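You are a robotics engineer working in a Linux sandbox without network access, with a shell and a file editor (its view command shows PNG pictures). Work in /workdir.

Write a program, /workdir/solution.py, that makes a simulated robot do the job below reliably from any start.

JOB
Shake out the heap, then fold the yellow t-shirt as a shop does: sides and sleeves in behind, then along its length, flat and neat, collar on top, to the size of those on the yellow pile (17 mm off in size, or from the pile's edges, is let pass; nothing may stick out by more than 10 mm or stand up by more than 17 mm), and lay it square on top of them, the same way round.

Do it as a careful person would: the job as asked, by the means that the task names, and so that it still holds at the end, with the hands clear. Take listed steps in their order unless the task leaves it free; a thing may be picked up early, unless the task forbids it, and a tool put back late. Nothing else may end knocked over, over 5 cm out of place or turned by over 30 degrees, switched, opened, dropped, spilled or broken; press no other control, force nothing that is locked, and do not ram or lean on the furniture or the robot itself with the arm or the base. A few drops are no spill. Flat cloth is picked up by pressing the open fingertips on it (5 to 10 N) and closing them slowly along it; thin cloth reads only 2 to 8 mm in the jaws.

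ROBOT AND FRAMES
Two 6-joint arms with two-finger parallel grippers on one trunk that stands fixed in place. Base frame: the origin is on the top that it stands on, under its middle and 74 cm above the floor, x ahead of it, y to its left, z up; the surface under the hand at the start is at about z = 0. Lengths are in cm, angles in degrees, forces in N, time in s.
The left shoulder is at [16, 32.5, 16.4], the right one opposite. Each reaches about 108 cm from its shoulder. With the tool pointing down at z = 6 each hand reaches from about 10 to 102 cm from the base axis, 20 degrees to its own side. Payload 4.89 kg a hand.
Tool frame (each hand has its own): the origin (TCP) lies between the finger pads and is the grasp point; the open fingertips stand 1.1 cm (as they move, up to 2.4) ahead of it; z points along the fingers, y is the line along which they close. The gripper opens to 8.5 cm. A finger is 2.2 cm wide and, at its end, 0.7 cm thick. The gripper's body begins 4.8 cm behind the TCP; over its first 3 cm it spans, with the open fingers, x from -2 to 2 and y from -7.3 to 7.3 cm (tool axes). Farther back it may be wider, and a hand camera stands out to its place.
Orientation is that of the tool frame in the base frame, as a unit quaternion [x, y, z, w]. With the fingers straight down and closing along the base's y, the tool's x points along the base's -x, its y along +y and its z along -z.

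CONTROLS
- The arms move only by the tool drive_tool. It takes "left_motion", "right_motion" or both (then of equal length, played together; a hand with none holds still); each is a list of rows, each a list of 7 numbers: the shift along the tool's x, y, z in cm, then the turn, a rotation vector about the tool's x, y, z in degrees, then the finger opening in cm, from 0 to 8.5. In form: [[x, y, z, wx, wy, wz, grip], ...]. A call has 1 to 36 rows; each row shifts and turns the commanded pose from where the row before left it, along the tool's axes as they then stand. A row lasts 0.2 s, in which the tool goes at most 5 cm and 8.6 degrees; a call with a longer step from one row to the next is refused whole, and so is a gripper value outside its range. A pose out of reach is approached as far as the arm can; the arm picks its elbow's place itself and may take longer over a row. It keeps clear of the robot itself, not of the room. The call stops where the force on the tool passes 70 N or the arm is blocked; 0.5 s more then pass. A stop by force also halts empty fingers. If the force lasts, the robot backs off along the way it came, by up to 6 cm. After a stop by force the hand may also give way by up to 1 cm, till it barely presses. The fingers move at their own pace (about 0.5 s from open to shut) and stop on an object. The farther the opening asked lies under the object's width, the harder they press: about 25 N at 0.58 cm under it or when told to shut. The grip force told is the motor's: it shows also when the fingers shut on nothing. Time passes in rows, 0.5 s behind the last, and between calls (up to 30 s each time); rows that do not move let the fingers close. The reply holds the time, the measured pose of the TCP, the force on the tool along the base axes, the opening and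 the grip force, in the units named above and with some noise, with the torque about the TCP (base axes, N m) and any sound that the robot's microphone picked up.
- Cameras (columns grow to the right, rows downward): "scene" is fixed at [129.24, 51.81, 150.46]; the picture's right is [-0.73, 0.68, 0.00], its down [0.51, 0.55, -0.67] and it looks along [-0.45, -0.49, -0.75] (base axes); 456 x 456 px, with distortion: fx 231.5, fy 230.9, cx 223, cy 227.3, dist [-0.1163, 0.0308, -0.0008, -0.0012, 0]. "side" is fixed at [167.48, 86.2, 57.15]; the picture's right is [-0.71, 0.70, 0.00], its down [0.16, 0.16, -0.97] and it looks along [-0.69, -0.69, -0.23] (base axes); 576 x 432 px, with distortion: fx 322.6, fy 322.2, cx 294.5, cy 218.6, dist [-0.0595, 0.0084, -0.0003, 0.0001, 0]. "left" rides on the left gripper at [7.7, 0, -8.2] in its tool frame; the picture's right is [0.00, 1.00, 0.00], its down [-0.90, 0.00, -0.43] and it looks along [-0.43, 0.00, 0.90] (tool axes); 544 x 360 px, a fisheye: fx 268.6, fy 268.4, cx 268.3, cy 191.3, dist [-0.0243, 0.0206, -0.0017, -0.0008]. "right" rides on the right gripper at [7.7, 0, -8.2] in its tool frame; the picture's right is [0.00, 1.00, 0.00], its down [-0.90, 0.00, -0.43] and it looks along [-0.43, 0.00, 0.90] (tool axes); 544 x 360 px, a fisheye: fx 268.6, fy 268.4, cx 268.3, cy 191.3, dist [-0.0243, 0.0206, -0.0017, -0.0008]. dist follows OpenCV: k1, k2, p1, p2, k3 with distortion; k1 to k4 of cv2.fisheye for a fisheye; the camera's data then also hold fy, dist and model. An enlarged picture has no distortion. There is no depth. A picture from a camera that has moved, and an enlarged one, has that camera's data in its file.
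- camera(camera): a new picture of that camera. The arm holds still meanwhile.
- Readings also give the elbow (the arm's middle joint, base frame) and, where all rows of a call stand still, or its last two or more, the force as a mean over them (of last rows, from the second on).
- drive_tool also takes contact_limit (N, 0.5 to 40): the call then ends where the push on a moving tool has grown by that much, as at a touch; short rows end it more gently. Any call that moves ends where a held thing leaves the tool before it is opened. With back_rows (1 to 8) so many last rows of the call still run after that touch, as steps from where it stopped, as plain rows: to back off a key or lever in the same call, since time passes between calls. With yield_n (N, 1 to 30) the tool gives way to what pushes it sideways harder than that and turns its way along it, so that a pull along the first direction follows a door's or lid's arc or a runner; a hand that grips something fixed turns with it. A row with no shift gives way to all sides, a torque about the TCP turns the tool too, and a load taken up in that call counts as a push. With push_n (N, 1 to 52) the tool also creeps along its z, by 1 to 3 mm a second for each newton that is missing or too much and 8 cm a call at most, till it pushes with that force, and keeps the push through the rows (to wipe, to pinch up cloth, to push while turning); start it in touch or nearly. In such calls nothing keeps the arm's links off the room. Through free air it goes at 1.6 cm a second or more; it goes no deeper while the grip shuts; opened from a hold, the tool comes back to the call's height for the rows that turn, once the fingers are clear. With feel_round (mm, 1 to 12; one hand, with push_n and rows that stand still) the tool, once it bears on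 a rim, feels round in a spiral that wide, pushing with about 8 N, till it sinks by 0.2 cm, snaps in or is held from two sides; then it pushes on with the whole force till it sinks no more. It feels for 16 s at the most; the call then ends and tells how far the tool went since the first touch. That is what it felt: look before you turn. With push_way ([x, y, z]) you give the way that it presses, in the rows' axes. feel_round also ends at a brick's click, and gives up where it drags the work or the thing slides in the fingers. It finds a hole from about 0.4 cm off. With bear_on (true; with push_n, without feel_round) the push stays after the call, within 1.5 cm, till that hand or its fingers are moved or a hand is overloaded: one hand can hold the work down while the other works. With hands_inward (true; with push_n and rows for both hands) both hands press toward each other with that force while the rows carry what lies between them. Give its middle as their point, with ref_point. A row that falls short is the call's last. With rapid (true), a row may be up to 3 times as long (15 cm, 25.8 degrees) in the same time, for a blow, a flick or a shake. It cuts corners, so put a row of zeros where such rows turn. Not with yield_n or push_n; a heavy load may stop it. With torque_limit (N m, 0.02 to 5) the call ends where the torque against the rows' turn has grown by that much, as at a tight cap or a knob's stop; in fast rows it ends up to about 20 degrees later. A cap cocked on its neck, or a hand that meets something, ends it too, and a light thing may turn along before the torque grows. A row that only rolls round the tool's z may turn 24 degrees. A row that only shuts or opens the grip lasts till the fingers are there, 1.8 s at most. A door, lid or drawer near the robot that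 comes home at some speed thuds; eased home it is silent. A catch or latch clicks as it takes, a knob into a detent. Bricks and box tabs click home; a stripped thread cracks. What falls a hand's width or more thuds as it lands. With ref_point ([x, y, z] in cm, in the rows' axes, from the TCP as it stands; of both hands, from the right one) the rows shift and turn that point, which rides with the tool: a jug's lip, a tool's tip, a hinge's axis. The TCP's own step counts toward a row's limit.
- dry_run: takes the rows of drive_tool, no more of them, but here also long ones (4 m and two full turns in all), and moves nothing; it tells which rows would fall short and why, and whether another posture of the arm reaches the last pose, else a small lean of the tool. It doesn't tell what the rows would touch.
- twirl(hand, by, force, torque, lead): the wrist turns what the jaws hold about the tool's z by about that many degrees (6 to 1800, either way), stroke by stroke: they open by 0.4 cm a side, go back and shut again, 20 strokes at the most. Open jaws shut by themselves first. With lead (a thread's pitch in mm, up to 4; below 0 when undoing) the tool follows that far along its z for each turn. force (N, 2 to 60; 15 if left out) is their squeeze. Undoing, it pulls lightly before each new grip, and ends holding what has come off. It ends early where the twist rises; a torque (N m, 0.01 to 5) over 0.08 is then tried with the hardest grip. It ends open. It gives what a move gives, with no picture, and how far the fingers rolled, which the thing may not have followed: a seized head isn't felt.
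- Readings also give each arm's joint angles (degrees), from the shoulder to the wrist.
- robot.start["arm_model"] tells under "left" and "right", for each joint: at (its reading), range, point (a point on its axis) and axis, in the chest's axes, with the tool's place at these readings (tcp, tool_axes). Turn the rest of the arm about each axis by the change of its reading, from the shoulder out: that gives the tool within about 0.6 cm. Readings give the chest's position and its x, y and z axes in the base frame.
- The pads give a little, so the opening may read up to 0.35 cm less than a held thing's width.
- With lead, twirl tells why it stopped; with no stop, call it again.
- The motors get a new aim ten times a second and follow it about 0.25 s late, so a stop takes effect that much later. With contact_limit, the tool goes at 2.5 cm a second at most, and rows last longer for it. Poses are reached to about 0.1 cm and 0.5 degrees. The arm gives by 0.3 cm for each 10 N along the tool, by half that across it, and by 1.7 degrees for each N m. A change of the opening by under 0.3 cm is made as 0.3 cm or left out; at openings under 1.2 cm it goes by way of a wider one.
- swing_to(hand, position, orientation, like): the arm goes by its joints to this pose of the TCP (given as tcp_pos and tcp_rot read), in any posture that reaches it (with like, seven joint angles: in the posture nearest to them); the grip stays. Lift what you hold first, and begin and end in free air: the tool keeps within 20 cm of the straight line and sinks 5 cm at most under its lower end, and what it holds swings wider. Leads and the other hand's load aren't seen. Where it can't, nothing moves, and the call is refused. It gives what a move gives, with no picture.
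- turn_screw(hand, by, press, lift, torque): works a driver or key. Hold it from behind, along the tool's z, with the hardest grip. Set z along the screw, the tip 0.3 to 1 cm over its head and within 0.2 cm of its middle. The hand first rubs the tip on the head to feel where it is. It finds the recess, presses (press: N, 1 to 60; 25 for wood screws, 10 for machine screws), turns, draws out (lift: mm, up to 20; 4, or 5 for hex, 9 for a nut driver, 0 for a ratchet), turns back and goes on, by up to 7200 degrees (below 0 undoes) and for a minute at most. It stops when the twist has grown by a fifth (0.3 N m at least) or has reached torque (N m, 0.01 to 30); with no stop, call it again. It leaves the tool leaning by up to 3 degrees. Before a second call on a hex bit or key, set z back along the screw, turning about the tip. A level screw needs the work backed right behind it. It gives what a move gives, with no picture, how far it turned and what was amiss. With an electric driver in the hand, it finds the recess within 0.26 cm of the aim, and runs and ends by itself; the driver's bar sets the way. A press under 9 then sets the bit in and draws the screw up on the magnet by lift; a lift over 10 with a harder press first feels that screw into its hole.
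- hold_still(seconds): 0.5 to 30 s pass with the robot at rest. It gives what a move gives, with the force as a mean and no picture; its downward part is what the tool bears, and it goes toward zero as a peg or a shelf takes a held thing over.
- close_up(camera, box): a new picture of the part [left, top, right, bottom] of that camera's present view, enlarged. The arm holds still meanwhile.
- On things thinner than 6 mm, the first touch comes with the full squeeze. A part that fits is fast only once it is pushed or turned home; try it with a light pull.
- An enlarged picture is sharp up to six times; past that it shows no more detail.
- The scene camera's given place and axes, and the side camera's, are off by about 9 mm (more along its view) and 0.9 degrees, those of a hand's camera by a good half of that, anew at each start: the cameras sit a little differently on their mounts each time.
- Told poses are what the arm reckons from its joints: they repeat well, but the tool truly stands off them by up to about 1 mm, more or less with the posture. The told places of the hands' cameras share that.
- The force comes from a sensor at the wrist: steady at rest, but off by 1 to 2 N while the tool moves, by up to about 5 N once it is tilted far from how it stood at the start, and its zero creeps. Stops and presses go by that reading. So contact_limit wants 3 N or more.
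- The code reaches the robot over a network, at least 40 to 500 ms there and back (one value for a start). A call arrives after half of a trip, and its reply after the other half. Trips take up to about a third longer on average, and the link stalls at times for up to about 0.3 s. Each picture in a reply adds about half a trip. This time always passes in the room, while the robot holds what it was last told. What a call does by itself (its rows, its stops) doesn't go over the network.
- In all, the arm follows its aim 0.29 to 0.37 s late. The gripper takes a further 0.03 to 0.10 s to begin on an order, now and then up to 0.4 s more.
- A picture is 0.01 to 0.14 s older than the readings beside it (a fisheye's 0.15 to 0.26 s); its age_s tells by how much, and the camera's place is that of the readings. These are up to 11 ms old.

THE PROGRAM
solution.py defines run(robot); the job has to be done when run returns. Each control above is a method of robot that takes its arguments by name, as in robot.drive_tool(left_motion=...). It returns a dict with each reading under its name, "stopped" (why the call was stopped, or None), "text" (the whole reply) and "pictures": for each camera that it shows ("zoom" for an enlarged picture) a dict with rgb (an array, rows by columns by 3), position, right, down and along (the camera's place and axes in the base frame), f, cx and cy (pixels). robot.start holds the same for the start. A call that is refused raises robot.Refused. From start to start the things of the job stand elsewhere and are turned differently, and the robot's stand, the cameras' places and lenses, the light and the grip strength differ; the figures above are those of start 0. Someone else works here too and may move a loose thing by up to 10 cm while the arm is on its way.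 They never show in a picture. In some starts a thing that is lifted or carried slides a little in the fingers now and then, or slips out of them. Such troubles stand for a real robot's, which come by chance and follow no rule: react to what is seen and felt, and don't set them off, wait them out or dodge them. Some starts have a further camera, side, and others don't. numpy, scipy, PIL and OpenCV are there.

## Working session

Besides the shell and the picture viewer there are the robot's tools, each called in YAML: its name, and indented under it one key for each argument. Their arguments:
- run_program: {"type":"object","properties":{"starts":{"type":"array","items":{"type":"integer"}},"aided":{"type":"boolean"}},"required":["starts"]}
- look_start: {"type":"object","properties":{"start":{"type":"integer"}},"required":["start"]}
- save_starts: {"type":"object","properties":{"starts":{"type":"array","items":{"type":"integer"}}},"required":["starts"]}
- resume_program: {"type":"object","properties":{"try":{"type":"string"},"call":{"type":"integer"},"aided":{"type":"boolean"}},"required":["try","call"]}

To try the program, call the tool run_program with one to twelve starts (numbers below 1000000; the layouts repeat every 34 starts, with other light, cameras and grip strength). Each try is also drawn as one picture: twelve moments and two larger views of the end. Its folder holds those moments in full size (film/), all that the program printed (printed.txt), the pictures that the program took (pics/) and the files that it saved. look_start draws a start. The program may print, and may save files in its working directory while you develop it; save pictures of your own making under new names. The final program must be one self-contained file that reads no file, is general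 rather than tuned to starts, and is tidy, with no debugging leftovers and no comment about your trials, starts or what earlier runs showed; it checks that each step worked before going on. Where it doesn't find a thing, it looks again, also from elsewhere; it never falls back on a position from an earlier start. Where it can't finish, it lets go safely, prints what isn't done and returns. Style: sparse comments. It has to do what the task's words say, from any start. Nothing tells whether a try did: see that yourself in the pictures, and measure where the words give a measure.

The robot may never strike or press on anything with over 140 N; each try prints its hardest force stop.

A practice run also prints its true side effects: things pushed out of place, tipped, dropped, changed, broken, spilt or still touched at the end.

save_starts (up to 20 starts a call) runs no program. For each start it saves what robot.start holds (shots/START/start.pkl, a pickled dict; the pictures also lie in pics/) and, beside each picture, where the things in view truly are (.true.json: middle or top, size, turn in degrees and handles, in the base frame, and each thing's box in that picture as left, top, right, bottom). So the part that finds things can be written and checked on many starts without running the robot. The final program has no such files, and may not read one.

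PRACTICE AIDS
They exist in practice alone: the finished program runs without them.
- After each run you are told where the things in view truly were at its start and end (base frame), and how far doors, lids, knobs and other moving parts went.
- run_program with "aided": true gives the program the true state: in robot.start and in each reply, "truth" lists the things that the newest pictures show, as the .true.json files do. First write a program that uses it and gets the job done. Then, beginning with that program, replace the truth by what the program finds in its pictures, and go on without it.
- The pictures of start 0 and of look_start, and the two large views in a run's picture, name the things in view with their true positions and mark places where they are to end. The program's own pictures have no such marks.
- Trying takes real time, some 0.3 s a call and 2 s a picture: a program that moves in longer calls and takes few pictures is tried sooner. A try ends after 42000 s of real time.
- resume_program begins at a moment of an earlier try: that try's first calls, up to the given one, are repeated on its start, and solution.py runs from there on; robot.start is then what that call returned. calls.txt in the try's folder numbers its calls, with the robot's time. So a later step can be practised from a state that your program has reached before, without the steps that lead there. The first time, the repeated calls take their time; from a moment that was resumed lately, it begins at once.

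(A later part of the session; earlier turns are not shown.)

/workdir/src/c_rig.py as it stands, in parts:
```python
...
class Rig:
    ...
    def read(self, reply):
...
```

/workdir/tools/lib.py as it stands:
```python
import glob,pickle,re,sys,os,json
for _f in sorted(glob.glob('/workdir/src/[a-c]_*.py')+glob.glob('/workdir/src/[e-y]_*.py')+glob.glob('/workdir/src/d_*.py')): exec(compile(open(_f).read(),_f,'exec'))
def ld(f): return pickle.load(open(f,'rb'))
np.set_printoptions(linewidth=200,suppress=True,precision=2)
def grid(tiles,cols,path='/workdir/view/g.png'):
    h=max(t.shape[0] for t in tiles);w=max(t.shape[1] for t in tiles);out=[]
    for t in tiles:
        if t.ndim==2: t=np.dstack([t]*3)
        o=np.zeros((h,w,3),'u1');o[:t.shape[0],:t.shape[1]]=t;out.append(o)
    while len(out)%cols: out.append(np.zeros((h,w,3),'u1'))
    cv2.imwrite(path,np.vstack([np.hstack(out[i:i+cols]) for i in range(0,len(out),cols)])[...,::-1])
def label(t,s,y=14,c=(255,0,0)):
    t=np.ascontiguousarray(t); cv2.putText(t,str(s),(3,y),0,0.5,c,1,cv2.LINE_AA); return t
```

```bash
cd /workdir; cat runs/007_start2/log.txt | cut -c1-170; for s in 9 11 14 16 17 19 21 25 29; do echo == $s; grep -E "^(pinched|stretch)" runs/007_start$s/log.txt | cut -c1-160; done
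cat > tools/t1.py <<'E'
exec(open('/workdir/tools/lib.py').read())
tiles=[]
order=[2,9,11,14,16,17,19,21,25,29]
for name in ('hang1','lay1','hang2','lay2'):
    for s in order:
        fs=glob.glob(f'runs/007_start{s}/k*_{name}.pkl')
        if not fs: tiles.append(np.zeros((10,10,3),'u1')); continue
        im=ld(fs[0])['pic']['rgb']; k=340/max(im.shape[:2])
        tiles.append(label(cv2.resize(im,None,fx=k,fy=k,interpolation=cv2.INTER_AREA),f'{s} {name}'))
grid(tiles[:20],5); grid(tiles[20:],5,'/workdir/view/g2.png')
E
python3 tools/t1.py
```

```text
above t=4.2 real=11 l:[29.56, -2.69, 13.98] F[-0.1, -0.1, 0.2] w3.0 r:[39.49, -19.52, 13.98] F[0.0, 0.6, 0.2] w3.0 
near t=5.7 real=37 l:[29.55, -2.66, 3.24] F[0.0, 0.0, 0.6] w3.0 r:[39.55, -19.54, 3.28] F[-0.9, 0.9, 0.9] w3.0 
pinched t=8.9 real=255 l:[29.7, -2.87, 2.9] F[-1.0, 0.6, 7.5] w0.4 r:[39.61, -19.44, 2.94] F[0.9, 1.3, 7.5] w0.29 
lifted t=12.1 real=451 l:[41.64, 6.88, 42.06] F[-0.4, 0.1, 0.2] w0.36 r:[41.97, -18.77, 41.88] F[-0.4, 0.6, -0.4] w0.29 
stretch t=17.0 real=655 l:[41.99, 15.59, 41.99] F[0.6, -2.6, -0.5] w0.36 r:[41.94, -27.54, 41.95] F[-0.2, 4.0, -0.1] w0.29 stopped in row 3 (left hand): the force on the 
shake t=19.3 real=765 l:[41.97, 15.1, 42.0] F[0.0, -2.1, 0.1] w0.36 r:[42.02, -27.12, 42.04] F[-0.1, 2.3, -1.4] w0.29 
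    hang1 [[39.9, 10.4, 12.9], [40.3, -18.5, 13.4], [42.1, -27.9, 39.0], [41.9, 15.6, 39.5]] [41.9, -4.0, 29.5] 0.14 41.5
    hang1l [[39.9, 10.4, 12.9], [40.2, -18.4, 13.4], [42.1, -27.9, 39.0], [41.9, 15.6, 39.5]] [41.9, -4.0, 29.5] 0.14 41.5
laid t=26.4 real=1039 l:[27.39, 15.03, 4.19] F[-0.2, -2.3, 0.3] w0.36 r:[27.91, -27.0, 4.37] F[0.7, 1.8, -0.2] w0.29 
view t=32.0 real=1120 l:[45.49, -6.15, 50.06] F[-0.1, 0.0, -0.1] w8.51 r:[45.05, -41.97, 35.0] F[-1.1, 0.9, 0.1] w8.47 
    lay1_wide [[50.5, 9.3, 0.4], [53.5, -19.5, 0.2], [28.7, -28.5, 0.4], [25.5, 13.0, 1.8]] [37.5, -5.8, 0.6] 0.64 3.1
    lay1 [[50.5, 9.3, 0.4], [53.5, -19.5, 0.2], [28.7, -28.5, 0.4], [25.5, 13.0, 1.8]] [37.5, -5.8, 0.6] 0.64 3.1
above t=36.3 real=1135 l:[48.94, 8.68, 13.94] F[-0.3, 0.6, -0.2] w4.01 r:[51.98, -18.81, 14.0] F[-1.4, 0.7, -0.5] w4.01 
pinched t=40.8 real=1213 l:[48.99, 8.46, 2.8] F[-0.8, 0.2, 1.6] w0.36 r:[52.03, -18.89, 2.77] F[-0.3, 0.8, 2.8] w0.29 
lifted t=44.0 real=1286 l:[41.8, 6.61, 45.9] F[-0.2, -0.7, -0.1] w0.36 r:[41.71, -18.74, 45.93] F[-0.5, 0.9, -0.4] w0.29 
stretch t=46.4 real=1335 l:[41.91, 9.37, 45.97] F[0.4, -4.2, 0.2] w0.36 r:[41.89, -21.45, 45.97] F[-0.8, 4.3, -0.8] w0.29 stopped in row 2 (right hand): the force on the 
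    hang2 [[42.0, 11.2, 43.1], [41.9, -21.7, 43.6], [44.3, -20.7, 10.7], [43.5, 14.3, 14.8]] [41.6, -3.5, 5.6] 0.11 45.4
laid t=51.4 real=1442 l:[57.96, 9.14, 3.36] F[-1.1, -3.7, -0.5] w0.36 r:[57.69, -21.16, 3.3] F[-1.0, 3.0, 0.4] w0.29 
view t=57.0 real=1476 l:[45.56, -6.16, 49.96] F[-0.1, 1.3, -0.5] w8.51 r:[45.07, -41.98, 35.08] F[0.5, 0.2, 0.0] w8.51 
    lay2_wide [[58.5, 10.5, 0.2], [59.3, -20.3, 0.7], [26.9, -27.2, 0.5], [30.0, 19.5, 1.5]] [19.9, -2.9, 0.3] 0.93 2.4
    lay2 [[58.5, 10.5, 0.2], [59.3, -20.3, 0.7], [26.9, -27.2, 0.5], [30.0, 19.5, 1.5]] [19.9, -2.9, 0.3] 0.93 2.4
== 9
pinched t=8.0 real=201 l:[39.59, -2.81, 2.95] F[-0.6, -0.2, 4.4] w0.39 r:[49.54, -19.48, 2.96] F[0.1, 0.5, 3.7] w0.28 
stretch t=15.9 real=881 l:[42.03, 15.51, 41.96] F[0.3, -4.0, -0.1] w0.36 r:[41.95, -27.7, 42.0] F[0.1, 3.6, -0.2] w0.28 stopped in row 3 (right hand): the force
pinched t=40.2 real=1424 l:[59.47, 10.77, 2.72] F[-1.4, 0.1, 7.3] w0.28 r:[57.91, -16.13, 2.81] F[0.7, 0.7, 6.5] w0.31 
stretch t=46.1 real=1547 l:[42.04, 9.14, 45.92] F[0.2, -3.2, -0.4] w0.28 r:[42.1, -20.94, 45.91] F[0.2, 3.0, -0.5] w0.28 stopped in row 1 (left hand): the force
== 11
pinched t=14.5 real=619 l:[29.66, -2.95, 2.87] F[-1.8, 0.1, 7.2] w0.65 r:[39.59, -19.35, 2.91] F[-0.2, 0.4, 5.5] w0.56 
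stretch t=22.9 real=977 l:[41.98, 15.64, 41.89] F[-0.1, -3.7, -0.9] w0.4 r:[42.03, -27.57, 41.94] F[-0.2, 2.5, -0.4] w0.32 stopped in row 3 (left hand): the for
pinched t=52.2 real=1548 l:[48.75, 12.96, 2.77] F[-0.6, -0.6, 0.8] w0.4 r:[50.94, -17.15, 2.73] F[-0.4, -0.9, 4.1] w0.36 
stretch t=58.5 real=1669 l:[41.96, 11.07, 45.86] F[0.0, -3.4, -0.2] w0.4 r:[41.95, -23.26, 46.0] F[-0.3, 2.3, -0.3] w0.32 stopped in row 2 (left hand): the forc
== 14
pinched t=12.1 real=537 l:[29.47, -2.53, 2.95] F[-0.8, -1.4, 4.1] w0.32 r:[39.43, -19.23, 2.98] F[-0.2, 0.1, 4.7] w0.68 
stretch t=19.5 real=849 l:[42.09, 15.56, 41.9] F[-0.1, -3.9, 0.1] w0.29 r:[41.87, -27.56, 42.02] F[-0.3, 2.8, 0.5] w0.4 stopped in row 3 (left hand): the force 
pinched t=42.3 real=1292 l:[52.21, 6.32, 2.81] F[-2.6, 0.4, 10.4] w0.4 r:[52.38, -22.27, 2.76] F[-1.1, -0.6, 6.0] w0.36 
stretch t=47.5 real=1401 l:[42.0, 10.29, 45.92] F[0.5, -3.7, -0.3] w0.4 r:[41.96, -22.32, 45.92] F[-0.9, 2.7, 0.1] w0.32 stopped in row 2 (right hand): the forc
== 16
pinched t=13.9 real=608 l:[29.66, -2.9, 2.93] F[-1.5, 0.6, 7.0] w0.52 r:[39.56, -19.44, 2.94] F[1.8, 0.1, 6.3] w0.28 
stretch t=21.5 real=926 l:[41.95, 16.71, 42.06] F[-1.0, -0.2, -1.5] w0.0 r:[42.04, -28.69, 41.99] F[0.5, -1.4, 0.0] w0.28 stopped in row 3 (left hand): the held
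pinched t=41.9 real=1362 l:[45.56, -26.55, 3.67] F[0.8, 2.5, 17.5] w0.71 r:[55.02, -32.8, 2.85] F[2.1, -0.1, 3.6] w0.48 
stretch t=47.0 real=1543 l:[42.31, 0.4, 45.77] F[-0.6, -1.2, -1.3] w0.6 r:[42.07, -12.26, 45.9] F[0.8, 0.2, 0.1] w0.41 stopped in row 1 (right hand): the force 
== 17
pinched t=12.2 real=570 l:[39.49, -2.57, 2.96] F[-1.8, -1.5, 7.7] w0.31 r:[49.47, -19.32, 2.94] F[1.7, -0.2, 3.8] w0.68 
stretch t=19.5 real=905 l:[42.11, 15.6, 42.1] F[-0.5, -2.8, 0.2] w0.28 r:[41.92, -27.6, 41.92] F[0.1, 3.0, -0.6] w0.4 stopped in row 3 (right hand): the force o
pinched t=42.9 real=1370 l:[38.78, 6.71, 2.92] F[-2.4, -0.1, 8.6] w0.56 r:[39.88, -19.25, 2.94] F[0.8, 0.6, 5.9] w0.47 
stretch t=47.8 real=1512 l:[42.09, 8.36, 45.96] F[-0.4, -3.0, -0.8] w0.53 r:[41.97, -20.17, 45.86] F[0.6, 2.9, -0.7] w0.43 stopped in row 1 (right hand): the fo
== 19
pinched t=13.2 real=585 l:[39.51, -2.61, 2.96] F[2.1, -0.3, 6.3] w0.36 r:[49.41, -19.09, 2.92] F[1.1, 0.0, 7.1] w0.68 
stretch t=20.7 real=905 l:[42.09, 15.69, 42.03] F[-0.2, -4.5, 0.2] w0.32 r:[41.96, -27.62, 41.98] F[-0.3, 2.6, -0.5] w0.4 stopped in row 3 (right hand): the for
pinched t=48.8 real=1528 l:[37.66, 4.17, 2.91] F[0.9, -0.7, 8.8] w0.59 r:[40.78, -21.09, 3.0] F[0.1, -0.9, 3.1] w0.65 
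stretch t=54.0 real=1663 l:[41.91, 8.12, 46.02] F[-0.1, -2.8, -0.1] w0.52 r:[41.99, -20.22, 45.78] F[-0.5, 2.0, -0.2] w0.59 stopped in row 1 (right hand): the f
== 21
pinched t=12.6 real=563 l:[39.48, -2.6, 2.98] F[0.2, 0.1, 4.8] w0.32 r:[49.52, -19.3, 2.96] F[0.0, 0.0, 3.3] w0.64 
stretch t=20.3 real=937 l:[42.0, 15.64, 41.96] F[-0.1, -4.2, -0.8] w0.32 r:[41.96, -27.68, 41.99] F[-0.6, 4.1, -0.9] w0.35 stopped in row 3 (right hand): the fo
pinched t=42.4 real=1435 l:[37.69, 4.22, 2.88] F[-1.0, -1.4, 7.5] w0.49 r:[40.69, -20.43, 2.92] F[-1.8, 0.0, 6.4] w0.67 
stretch t=48.0 real=1598 l:[41.98, 7.83, 45.94] F[0.0, -3.2, -0.6] w0.49 r:[42.04, -20.12, 45.86] F[-0.8, 3.1, -0.6] w0.67 stopped in row 1 (right hand): the fo
== 25
pinched t=8.4 real=256 l:[29.68, -2.85, 2.91] F[-1.0, 0.3, 7.4] w0.41 r:[39.52, -19.39, 2.91] F[0.3, -0.9, 7.8] w0.27 
stretch t=16.1 real=634 l:[41.99, 15.73, 41.97] F[0.1, -3.7, -0.4] w0.37 r:[41.97, -27.65, 41.98] F[0.0, 2.8, 0.0] w0.27 stopped in row 3 (left hand): the force
pinched t=41.2 real=1303 l:[30.73, 9.67, 2.95] F[-2.3, 1.3, 14.3] w0.41 r:[31.94, -15.85, 2.83] F[-0.7, -0.1, 5.8] w0.27 
stretch t=46.8 real=1438 l:[42.04, 9.07, 45.96] F[0.0, -4.0, -0.7] w0.37 r:[42.02, -21.23, 45.94] F[-0.1, 3.2, -0.3] w0.27 stopped in row 2 (left hand): the for
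== 29
pinched t=12.2 real=515 l:[39.61, -2.77, 2.92] F[-1.1, 0.6, 5.0] w0.68 r:[49.68, -19.5, 2.96] F[-0.3, -1.2, 4.2] w0.31 
stretch t=19.2 real=816 l:[42.03, 15.55, 41.98] F[0.0, -2.9, 0.2] w0.4 r:[41.96, -27.46, 41.95] F[-1.0, 2.8, -0.3] w0.31 stopped in row 3 (left hand): the force
pinched t=41.8 real=1317 l:[41.31, 7.19, 2.96] F[-0.9, -0.2, 7.9] w0.37 r:[39.51, -17.89, 2.87] F[-1.3, -0.3, 6.3] w0.4 
stretch t=46.9 real=1445 l:[42.04, 8.28, 45.98] F[-0.1, -2.9, 0.8] w0.37 r:[41.9, -20.35, 45.92] F[-1.6, 2.6, -0.3] w0.4 stopped in row 1 (right hand): the forc
```

View /workdir/view/g.png

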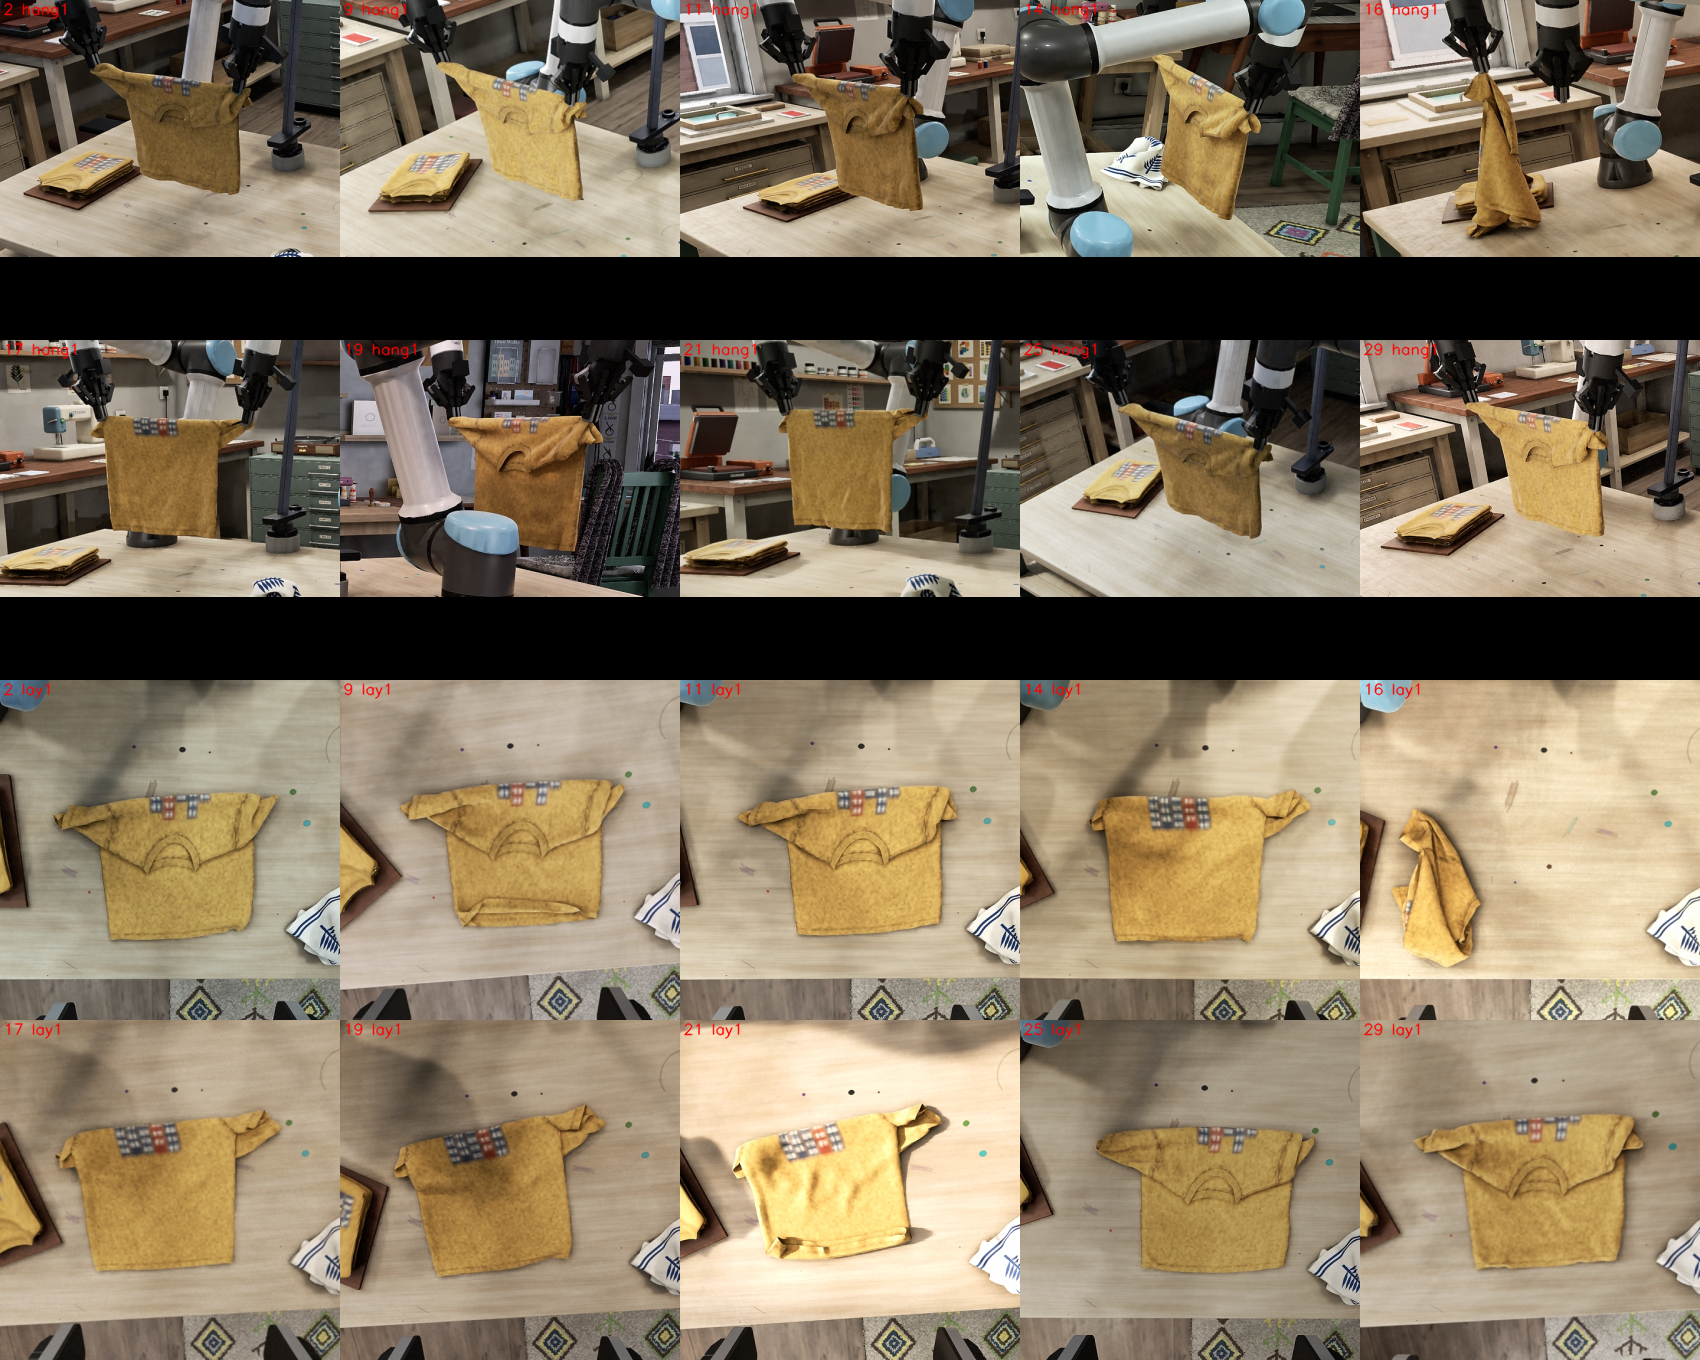

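View /workdir/view/g2.png

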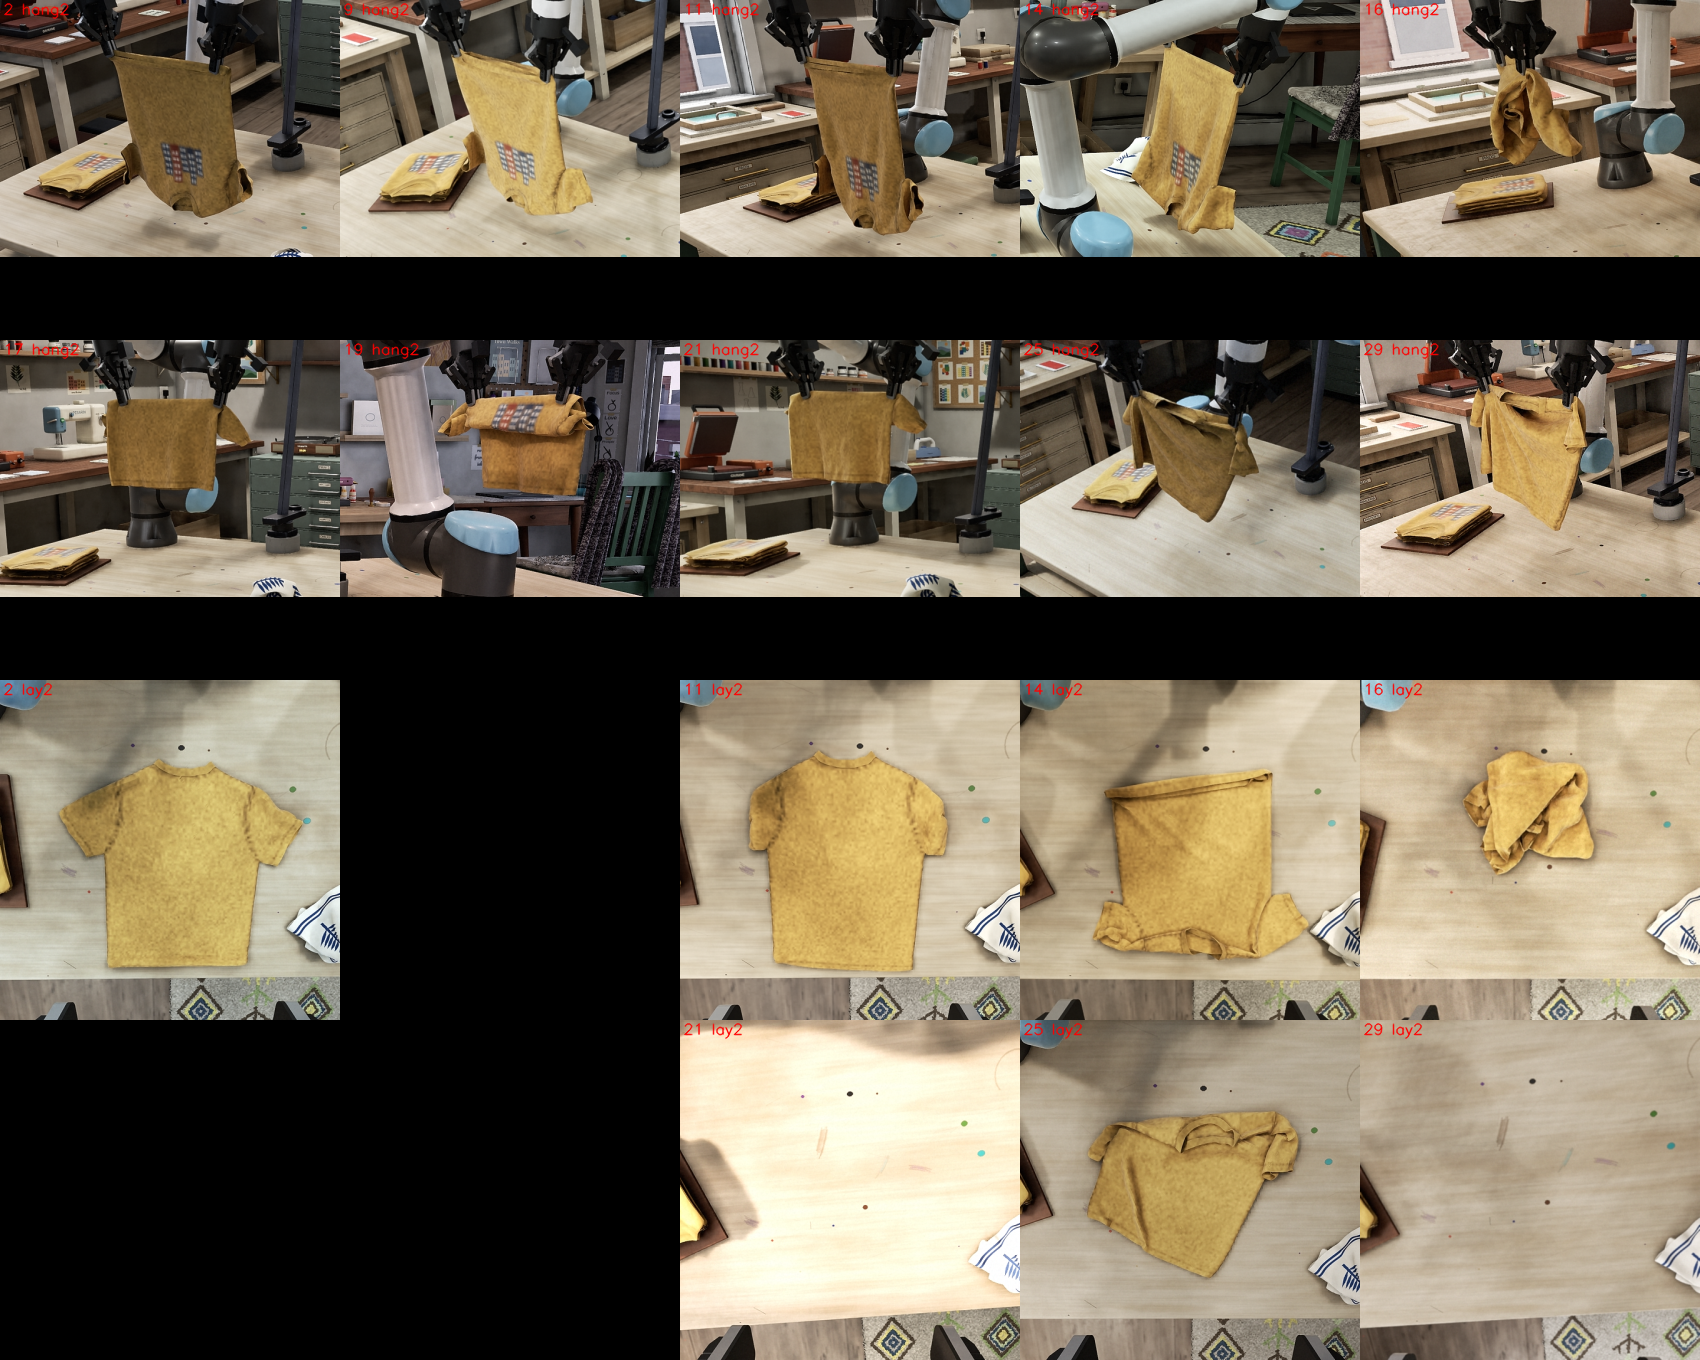

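```bash
cd /workdir; ls; ls src exp tools runs | head -100; cat src/a_head.py src/b_kin.py
```

```text
exp
pics
runs
shots
solution.py
src
start0
tools
view
exp:
e1.py
e2.py
e3.py
e4.py
e5.py

runs:
003_start9
004_start9
005_start21
005_start29
005_start9
006_start0
006_start1
006_start12
006_start15
006_start17
006_start18
006_start2
006_start20
006_start27
006_start28
006_start32
006_start9
007_start11
007_start14
007_start16
007_start17
007_start19
007_start2
007_start21
007_start25
007_start29
007_start9

src:
a_head.py
b_kin.py
base0.py
c_rig.py
d_view.py
dev.py

tools:
build.sh
cam.py
fake.py
grid.py
keys.py
lib.py
mast.py
montage0.py
montage1.py
t1.py
tdry.py
tk.py
"""Shakes out a heaped t-shirt, folds it as a shop does and lays it on the pile. Lengths are in cm."""
import itertools
import math

import cv2
import numpy as np
from scipy import ndimage
from scipy.optimize import least_squares
from scipy.spatial import cKDTree
from scipy.spatial.transform import Rotation

HANDS = ("left", "right")
OTHER = {"left": "right", "right": "left"}
UP = np.array([0.0, 0.0, 1.0])


def unit(v):
    v = np.asarray(v, float)
    return v / np.maximum(np.linalg.norm(v, axis=-1, keepdims=True), 1e-9)


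def dist(a, b):
    return float(np.linalg.norm(np.asarray(a, float) - b))


def heading(deg):
    return np.array([math.cos(math.radians(deg)), math.sin(math.radians(deg))])


def bearing(v):
    return math.degrees(math.atan2(v[1], v[0]))


def wrap(deg):
    return (deg + 180.0) % 360.0 - 180.0


def perp(v):
    return np.array([-v[1], v[0]])


def at(xy, z):
    return np.array([xy[0], xy[1], z], float)


def tool(yaw, lean=(0.0, 0.0)):
    """Fingers down, the camera looking along yaw; lean (degrees along x, y) tips the wrist that way."""
    upright = Rotation.from_euler("z", yaw, degrees=True).as_matrix() @ np.diag([-1.0, 1.0, -1.0])
    return Rotation.from_rotvec([-lean[1], lean[0], 0.0], degrees=True).as_matrix() @ upright


# ---------------------------------------------------------------- arm geometry

UPPER, FORE, OFFSET, WRIST, FLANGE = 42.5, 39.2, 13.4, 10.0, 24.2
MAST = np.array([[[0, 0, 0], [0, 0, 6]], [[-7, 0, 10], [4, 0, 10]], [[0, 0, 8], [-15, 0, 78]],
                 [[-13, 0, 78], [-13, 0, 90]]], float)
MAST_RADII = np.array([5.5, 4.5, 2.5, 6.0])
LINK_RADII = np.array([7.5, 6.0, 5.5, 6.0, 4.5, 4.2, 4.2, 4.2, 2.2, 2.5, 1.5])


def segment_gaps(a, b):
    """Distances between the segments a (..., m, 2, 3) and b (..., n, 2, 3), as (..., m, n)."""
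    p, u = a[..., :, None, 0, :], (a[..., 1, :] - a[..., 0, :])[..., :, None, :]
    q, v = b[..., None, :, 0, :], (b[..., 1, :] - b[..., 0, :])[..., None, :, :]
    w = p - q
    uu, vv, uv, uw, vw = ((x * y).sum(-1) for x, y in ((u, u), (v, v), (u, v), (u, w), (v, w)))
    s = np.clip((uv * vw - vv * uw) / (uu * vv - uv * uv + 1e-9), 0, 1)
    t = np.clip((uv * s + vw) / (vv + 1e-9), 0, 1)
    s = np.clip((uv * t - uw) / (uu + 1e-9), 0, 1)
    return np.linalg.norm(w + s[..., None] * u - t[..., None] * v, axis=-1)


class Arm:
    """Closed-form posture (elbow up) of one arm, with its links as capsules."""

    def __init__(self, start, hand):
        model = start["arm_model"][hand]
        self.base = np.array(model["point"][0]) + start["chest position"]
        self.side = model["axis"][0][2]
        self.limits = np.delete(np.array(model["range"]), 2, axis=0)

    def solve(self, pos, rot):
        """For arrays of poses: the joint angles, the links, and the room (cm) left by the arm's own limits."""
        x, y, z = rot[..., 0], rot[..., 1], rot[..., 2]
        wrist = pos - FLANGE * z
        d = wrist - self.base
        radius = np.hypot(d[..., 0], d[..., 1])
        az = np.arctan2(d[..., 1], d[..., 0]) - self.side * np.arcsin(np.minimum(OFFSET / (radius + 1e-9), 1))
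        out = np.stack([np.cos(az), np.sin(az), 0 * az], -1)
        across = self.side * np.cross(UP, out)
        axis5 = self.side * unit(np.cross(z, across))
        elbow_end = d - WRIST * axis5
        r, h = (elbow_end * out).sum(-1), elbow_end[..., 2]
        span = np.hypot(r, h)
        bend = np.arccos(np.clip((span ** 2 - UPPER ** 2 - FORE ** 2) / (2 * UPPER * FORE), -1, 1))
        lift = np.arctan2(r, h) - np.arctan2(FORE * np.sin(bend), UPPER + FORE * np.cos(bend))
        joints = np.degrees(np.stack([
            self.side * ((az + np.pi) % (2 * np.pi) - np.pi), lift, bend,
            lift + bend + np.arctan2(axis5[..., 2], (axis5 * out).sum(-1)),
            np.arccos(np.clip((z * across).sum(-1), -1, 1)),
            self.side * np.arctan2((axis5 * y).sum(-1), -(axis5 * x).sum(-1))], -1))
        base = self.base + 0 * pos
        elbow = base + UPPER * (np.sin(lift)[..., None] * out + np.cos(lift)[..., None] * UP)
        knuckle = wrist - WRIST * axis5
        lens = pos + 7.7 * x - 9.0 * z
        links = np.stack([np.stack(ends, -2) for ends in (
            (base - 16 * UP, base + UP), (base, base + 15 * across), (base + 13.8 * across, elbow + 13.8 * across),
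            (elbow + 15 * across, elbow + across), (elbow + 0.7 * across, knuckle - 12.7 * across),
            (knuckle - 14 * across, knuckle), (knuckle - 1.5 * axis5, wrist), (wrist - 1.5 * z, pos - 10 * z),
            (lens - 2 * y, lens + 2 * y), (pos - 6 * z - 4.5 * y, pos - 6 * z + 4.5 * y), (pos - 4 * z, pos + z))], -3)
        joint_room = np.minimum(joints - self.limits[:, 0], self.limits[:, 1] - joints)
        joint_room[..., 4] = np.minimum(joints[..., 4], 180 - joints[..., 4]) - 15
        own = segment_gaps(links[..., :3, :, :], links[..., 5:, :, :]) - LINK_RADII[:3, None] - LINK_RADII[5:]
        hand = segment_gaps(links[..., 4:5, :, :], links[..., 8:, :, :]) - LINK_RADII[4] - LINK_RADII[8:]
        mast = segment_gaps(MAST, links[..., 2:, :, :]) - MAST_RADII[:, None] - LINK_RADII[2:]
        room = np.minimum.reduce([joint_room.min(-1) / 2, UPPER + FORE - span, radius - OFFSET - 3,
                                  own.min((-1, -2)), hand.min((-1, -2)), mast.min((-1, -2))])
        return joints, links, room


def arms_gap(links_a, links_b):
    return (segment_gaps(links_a, links_b) - LINK_RADII[:, None] - LINK_RADII).min((-1, -2))
```

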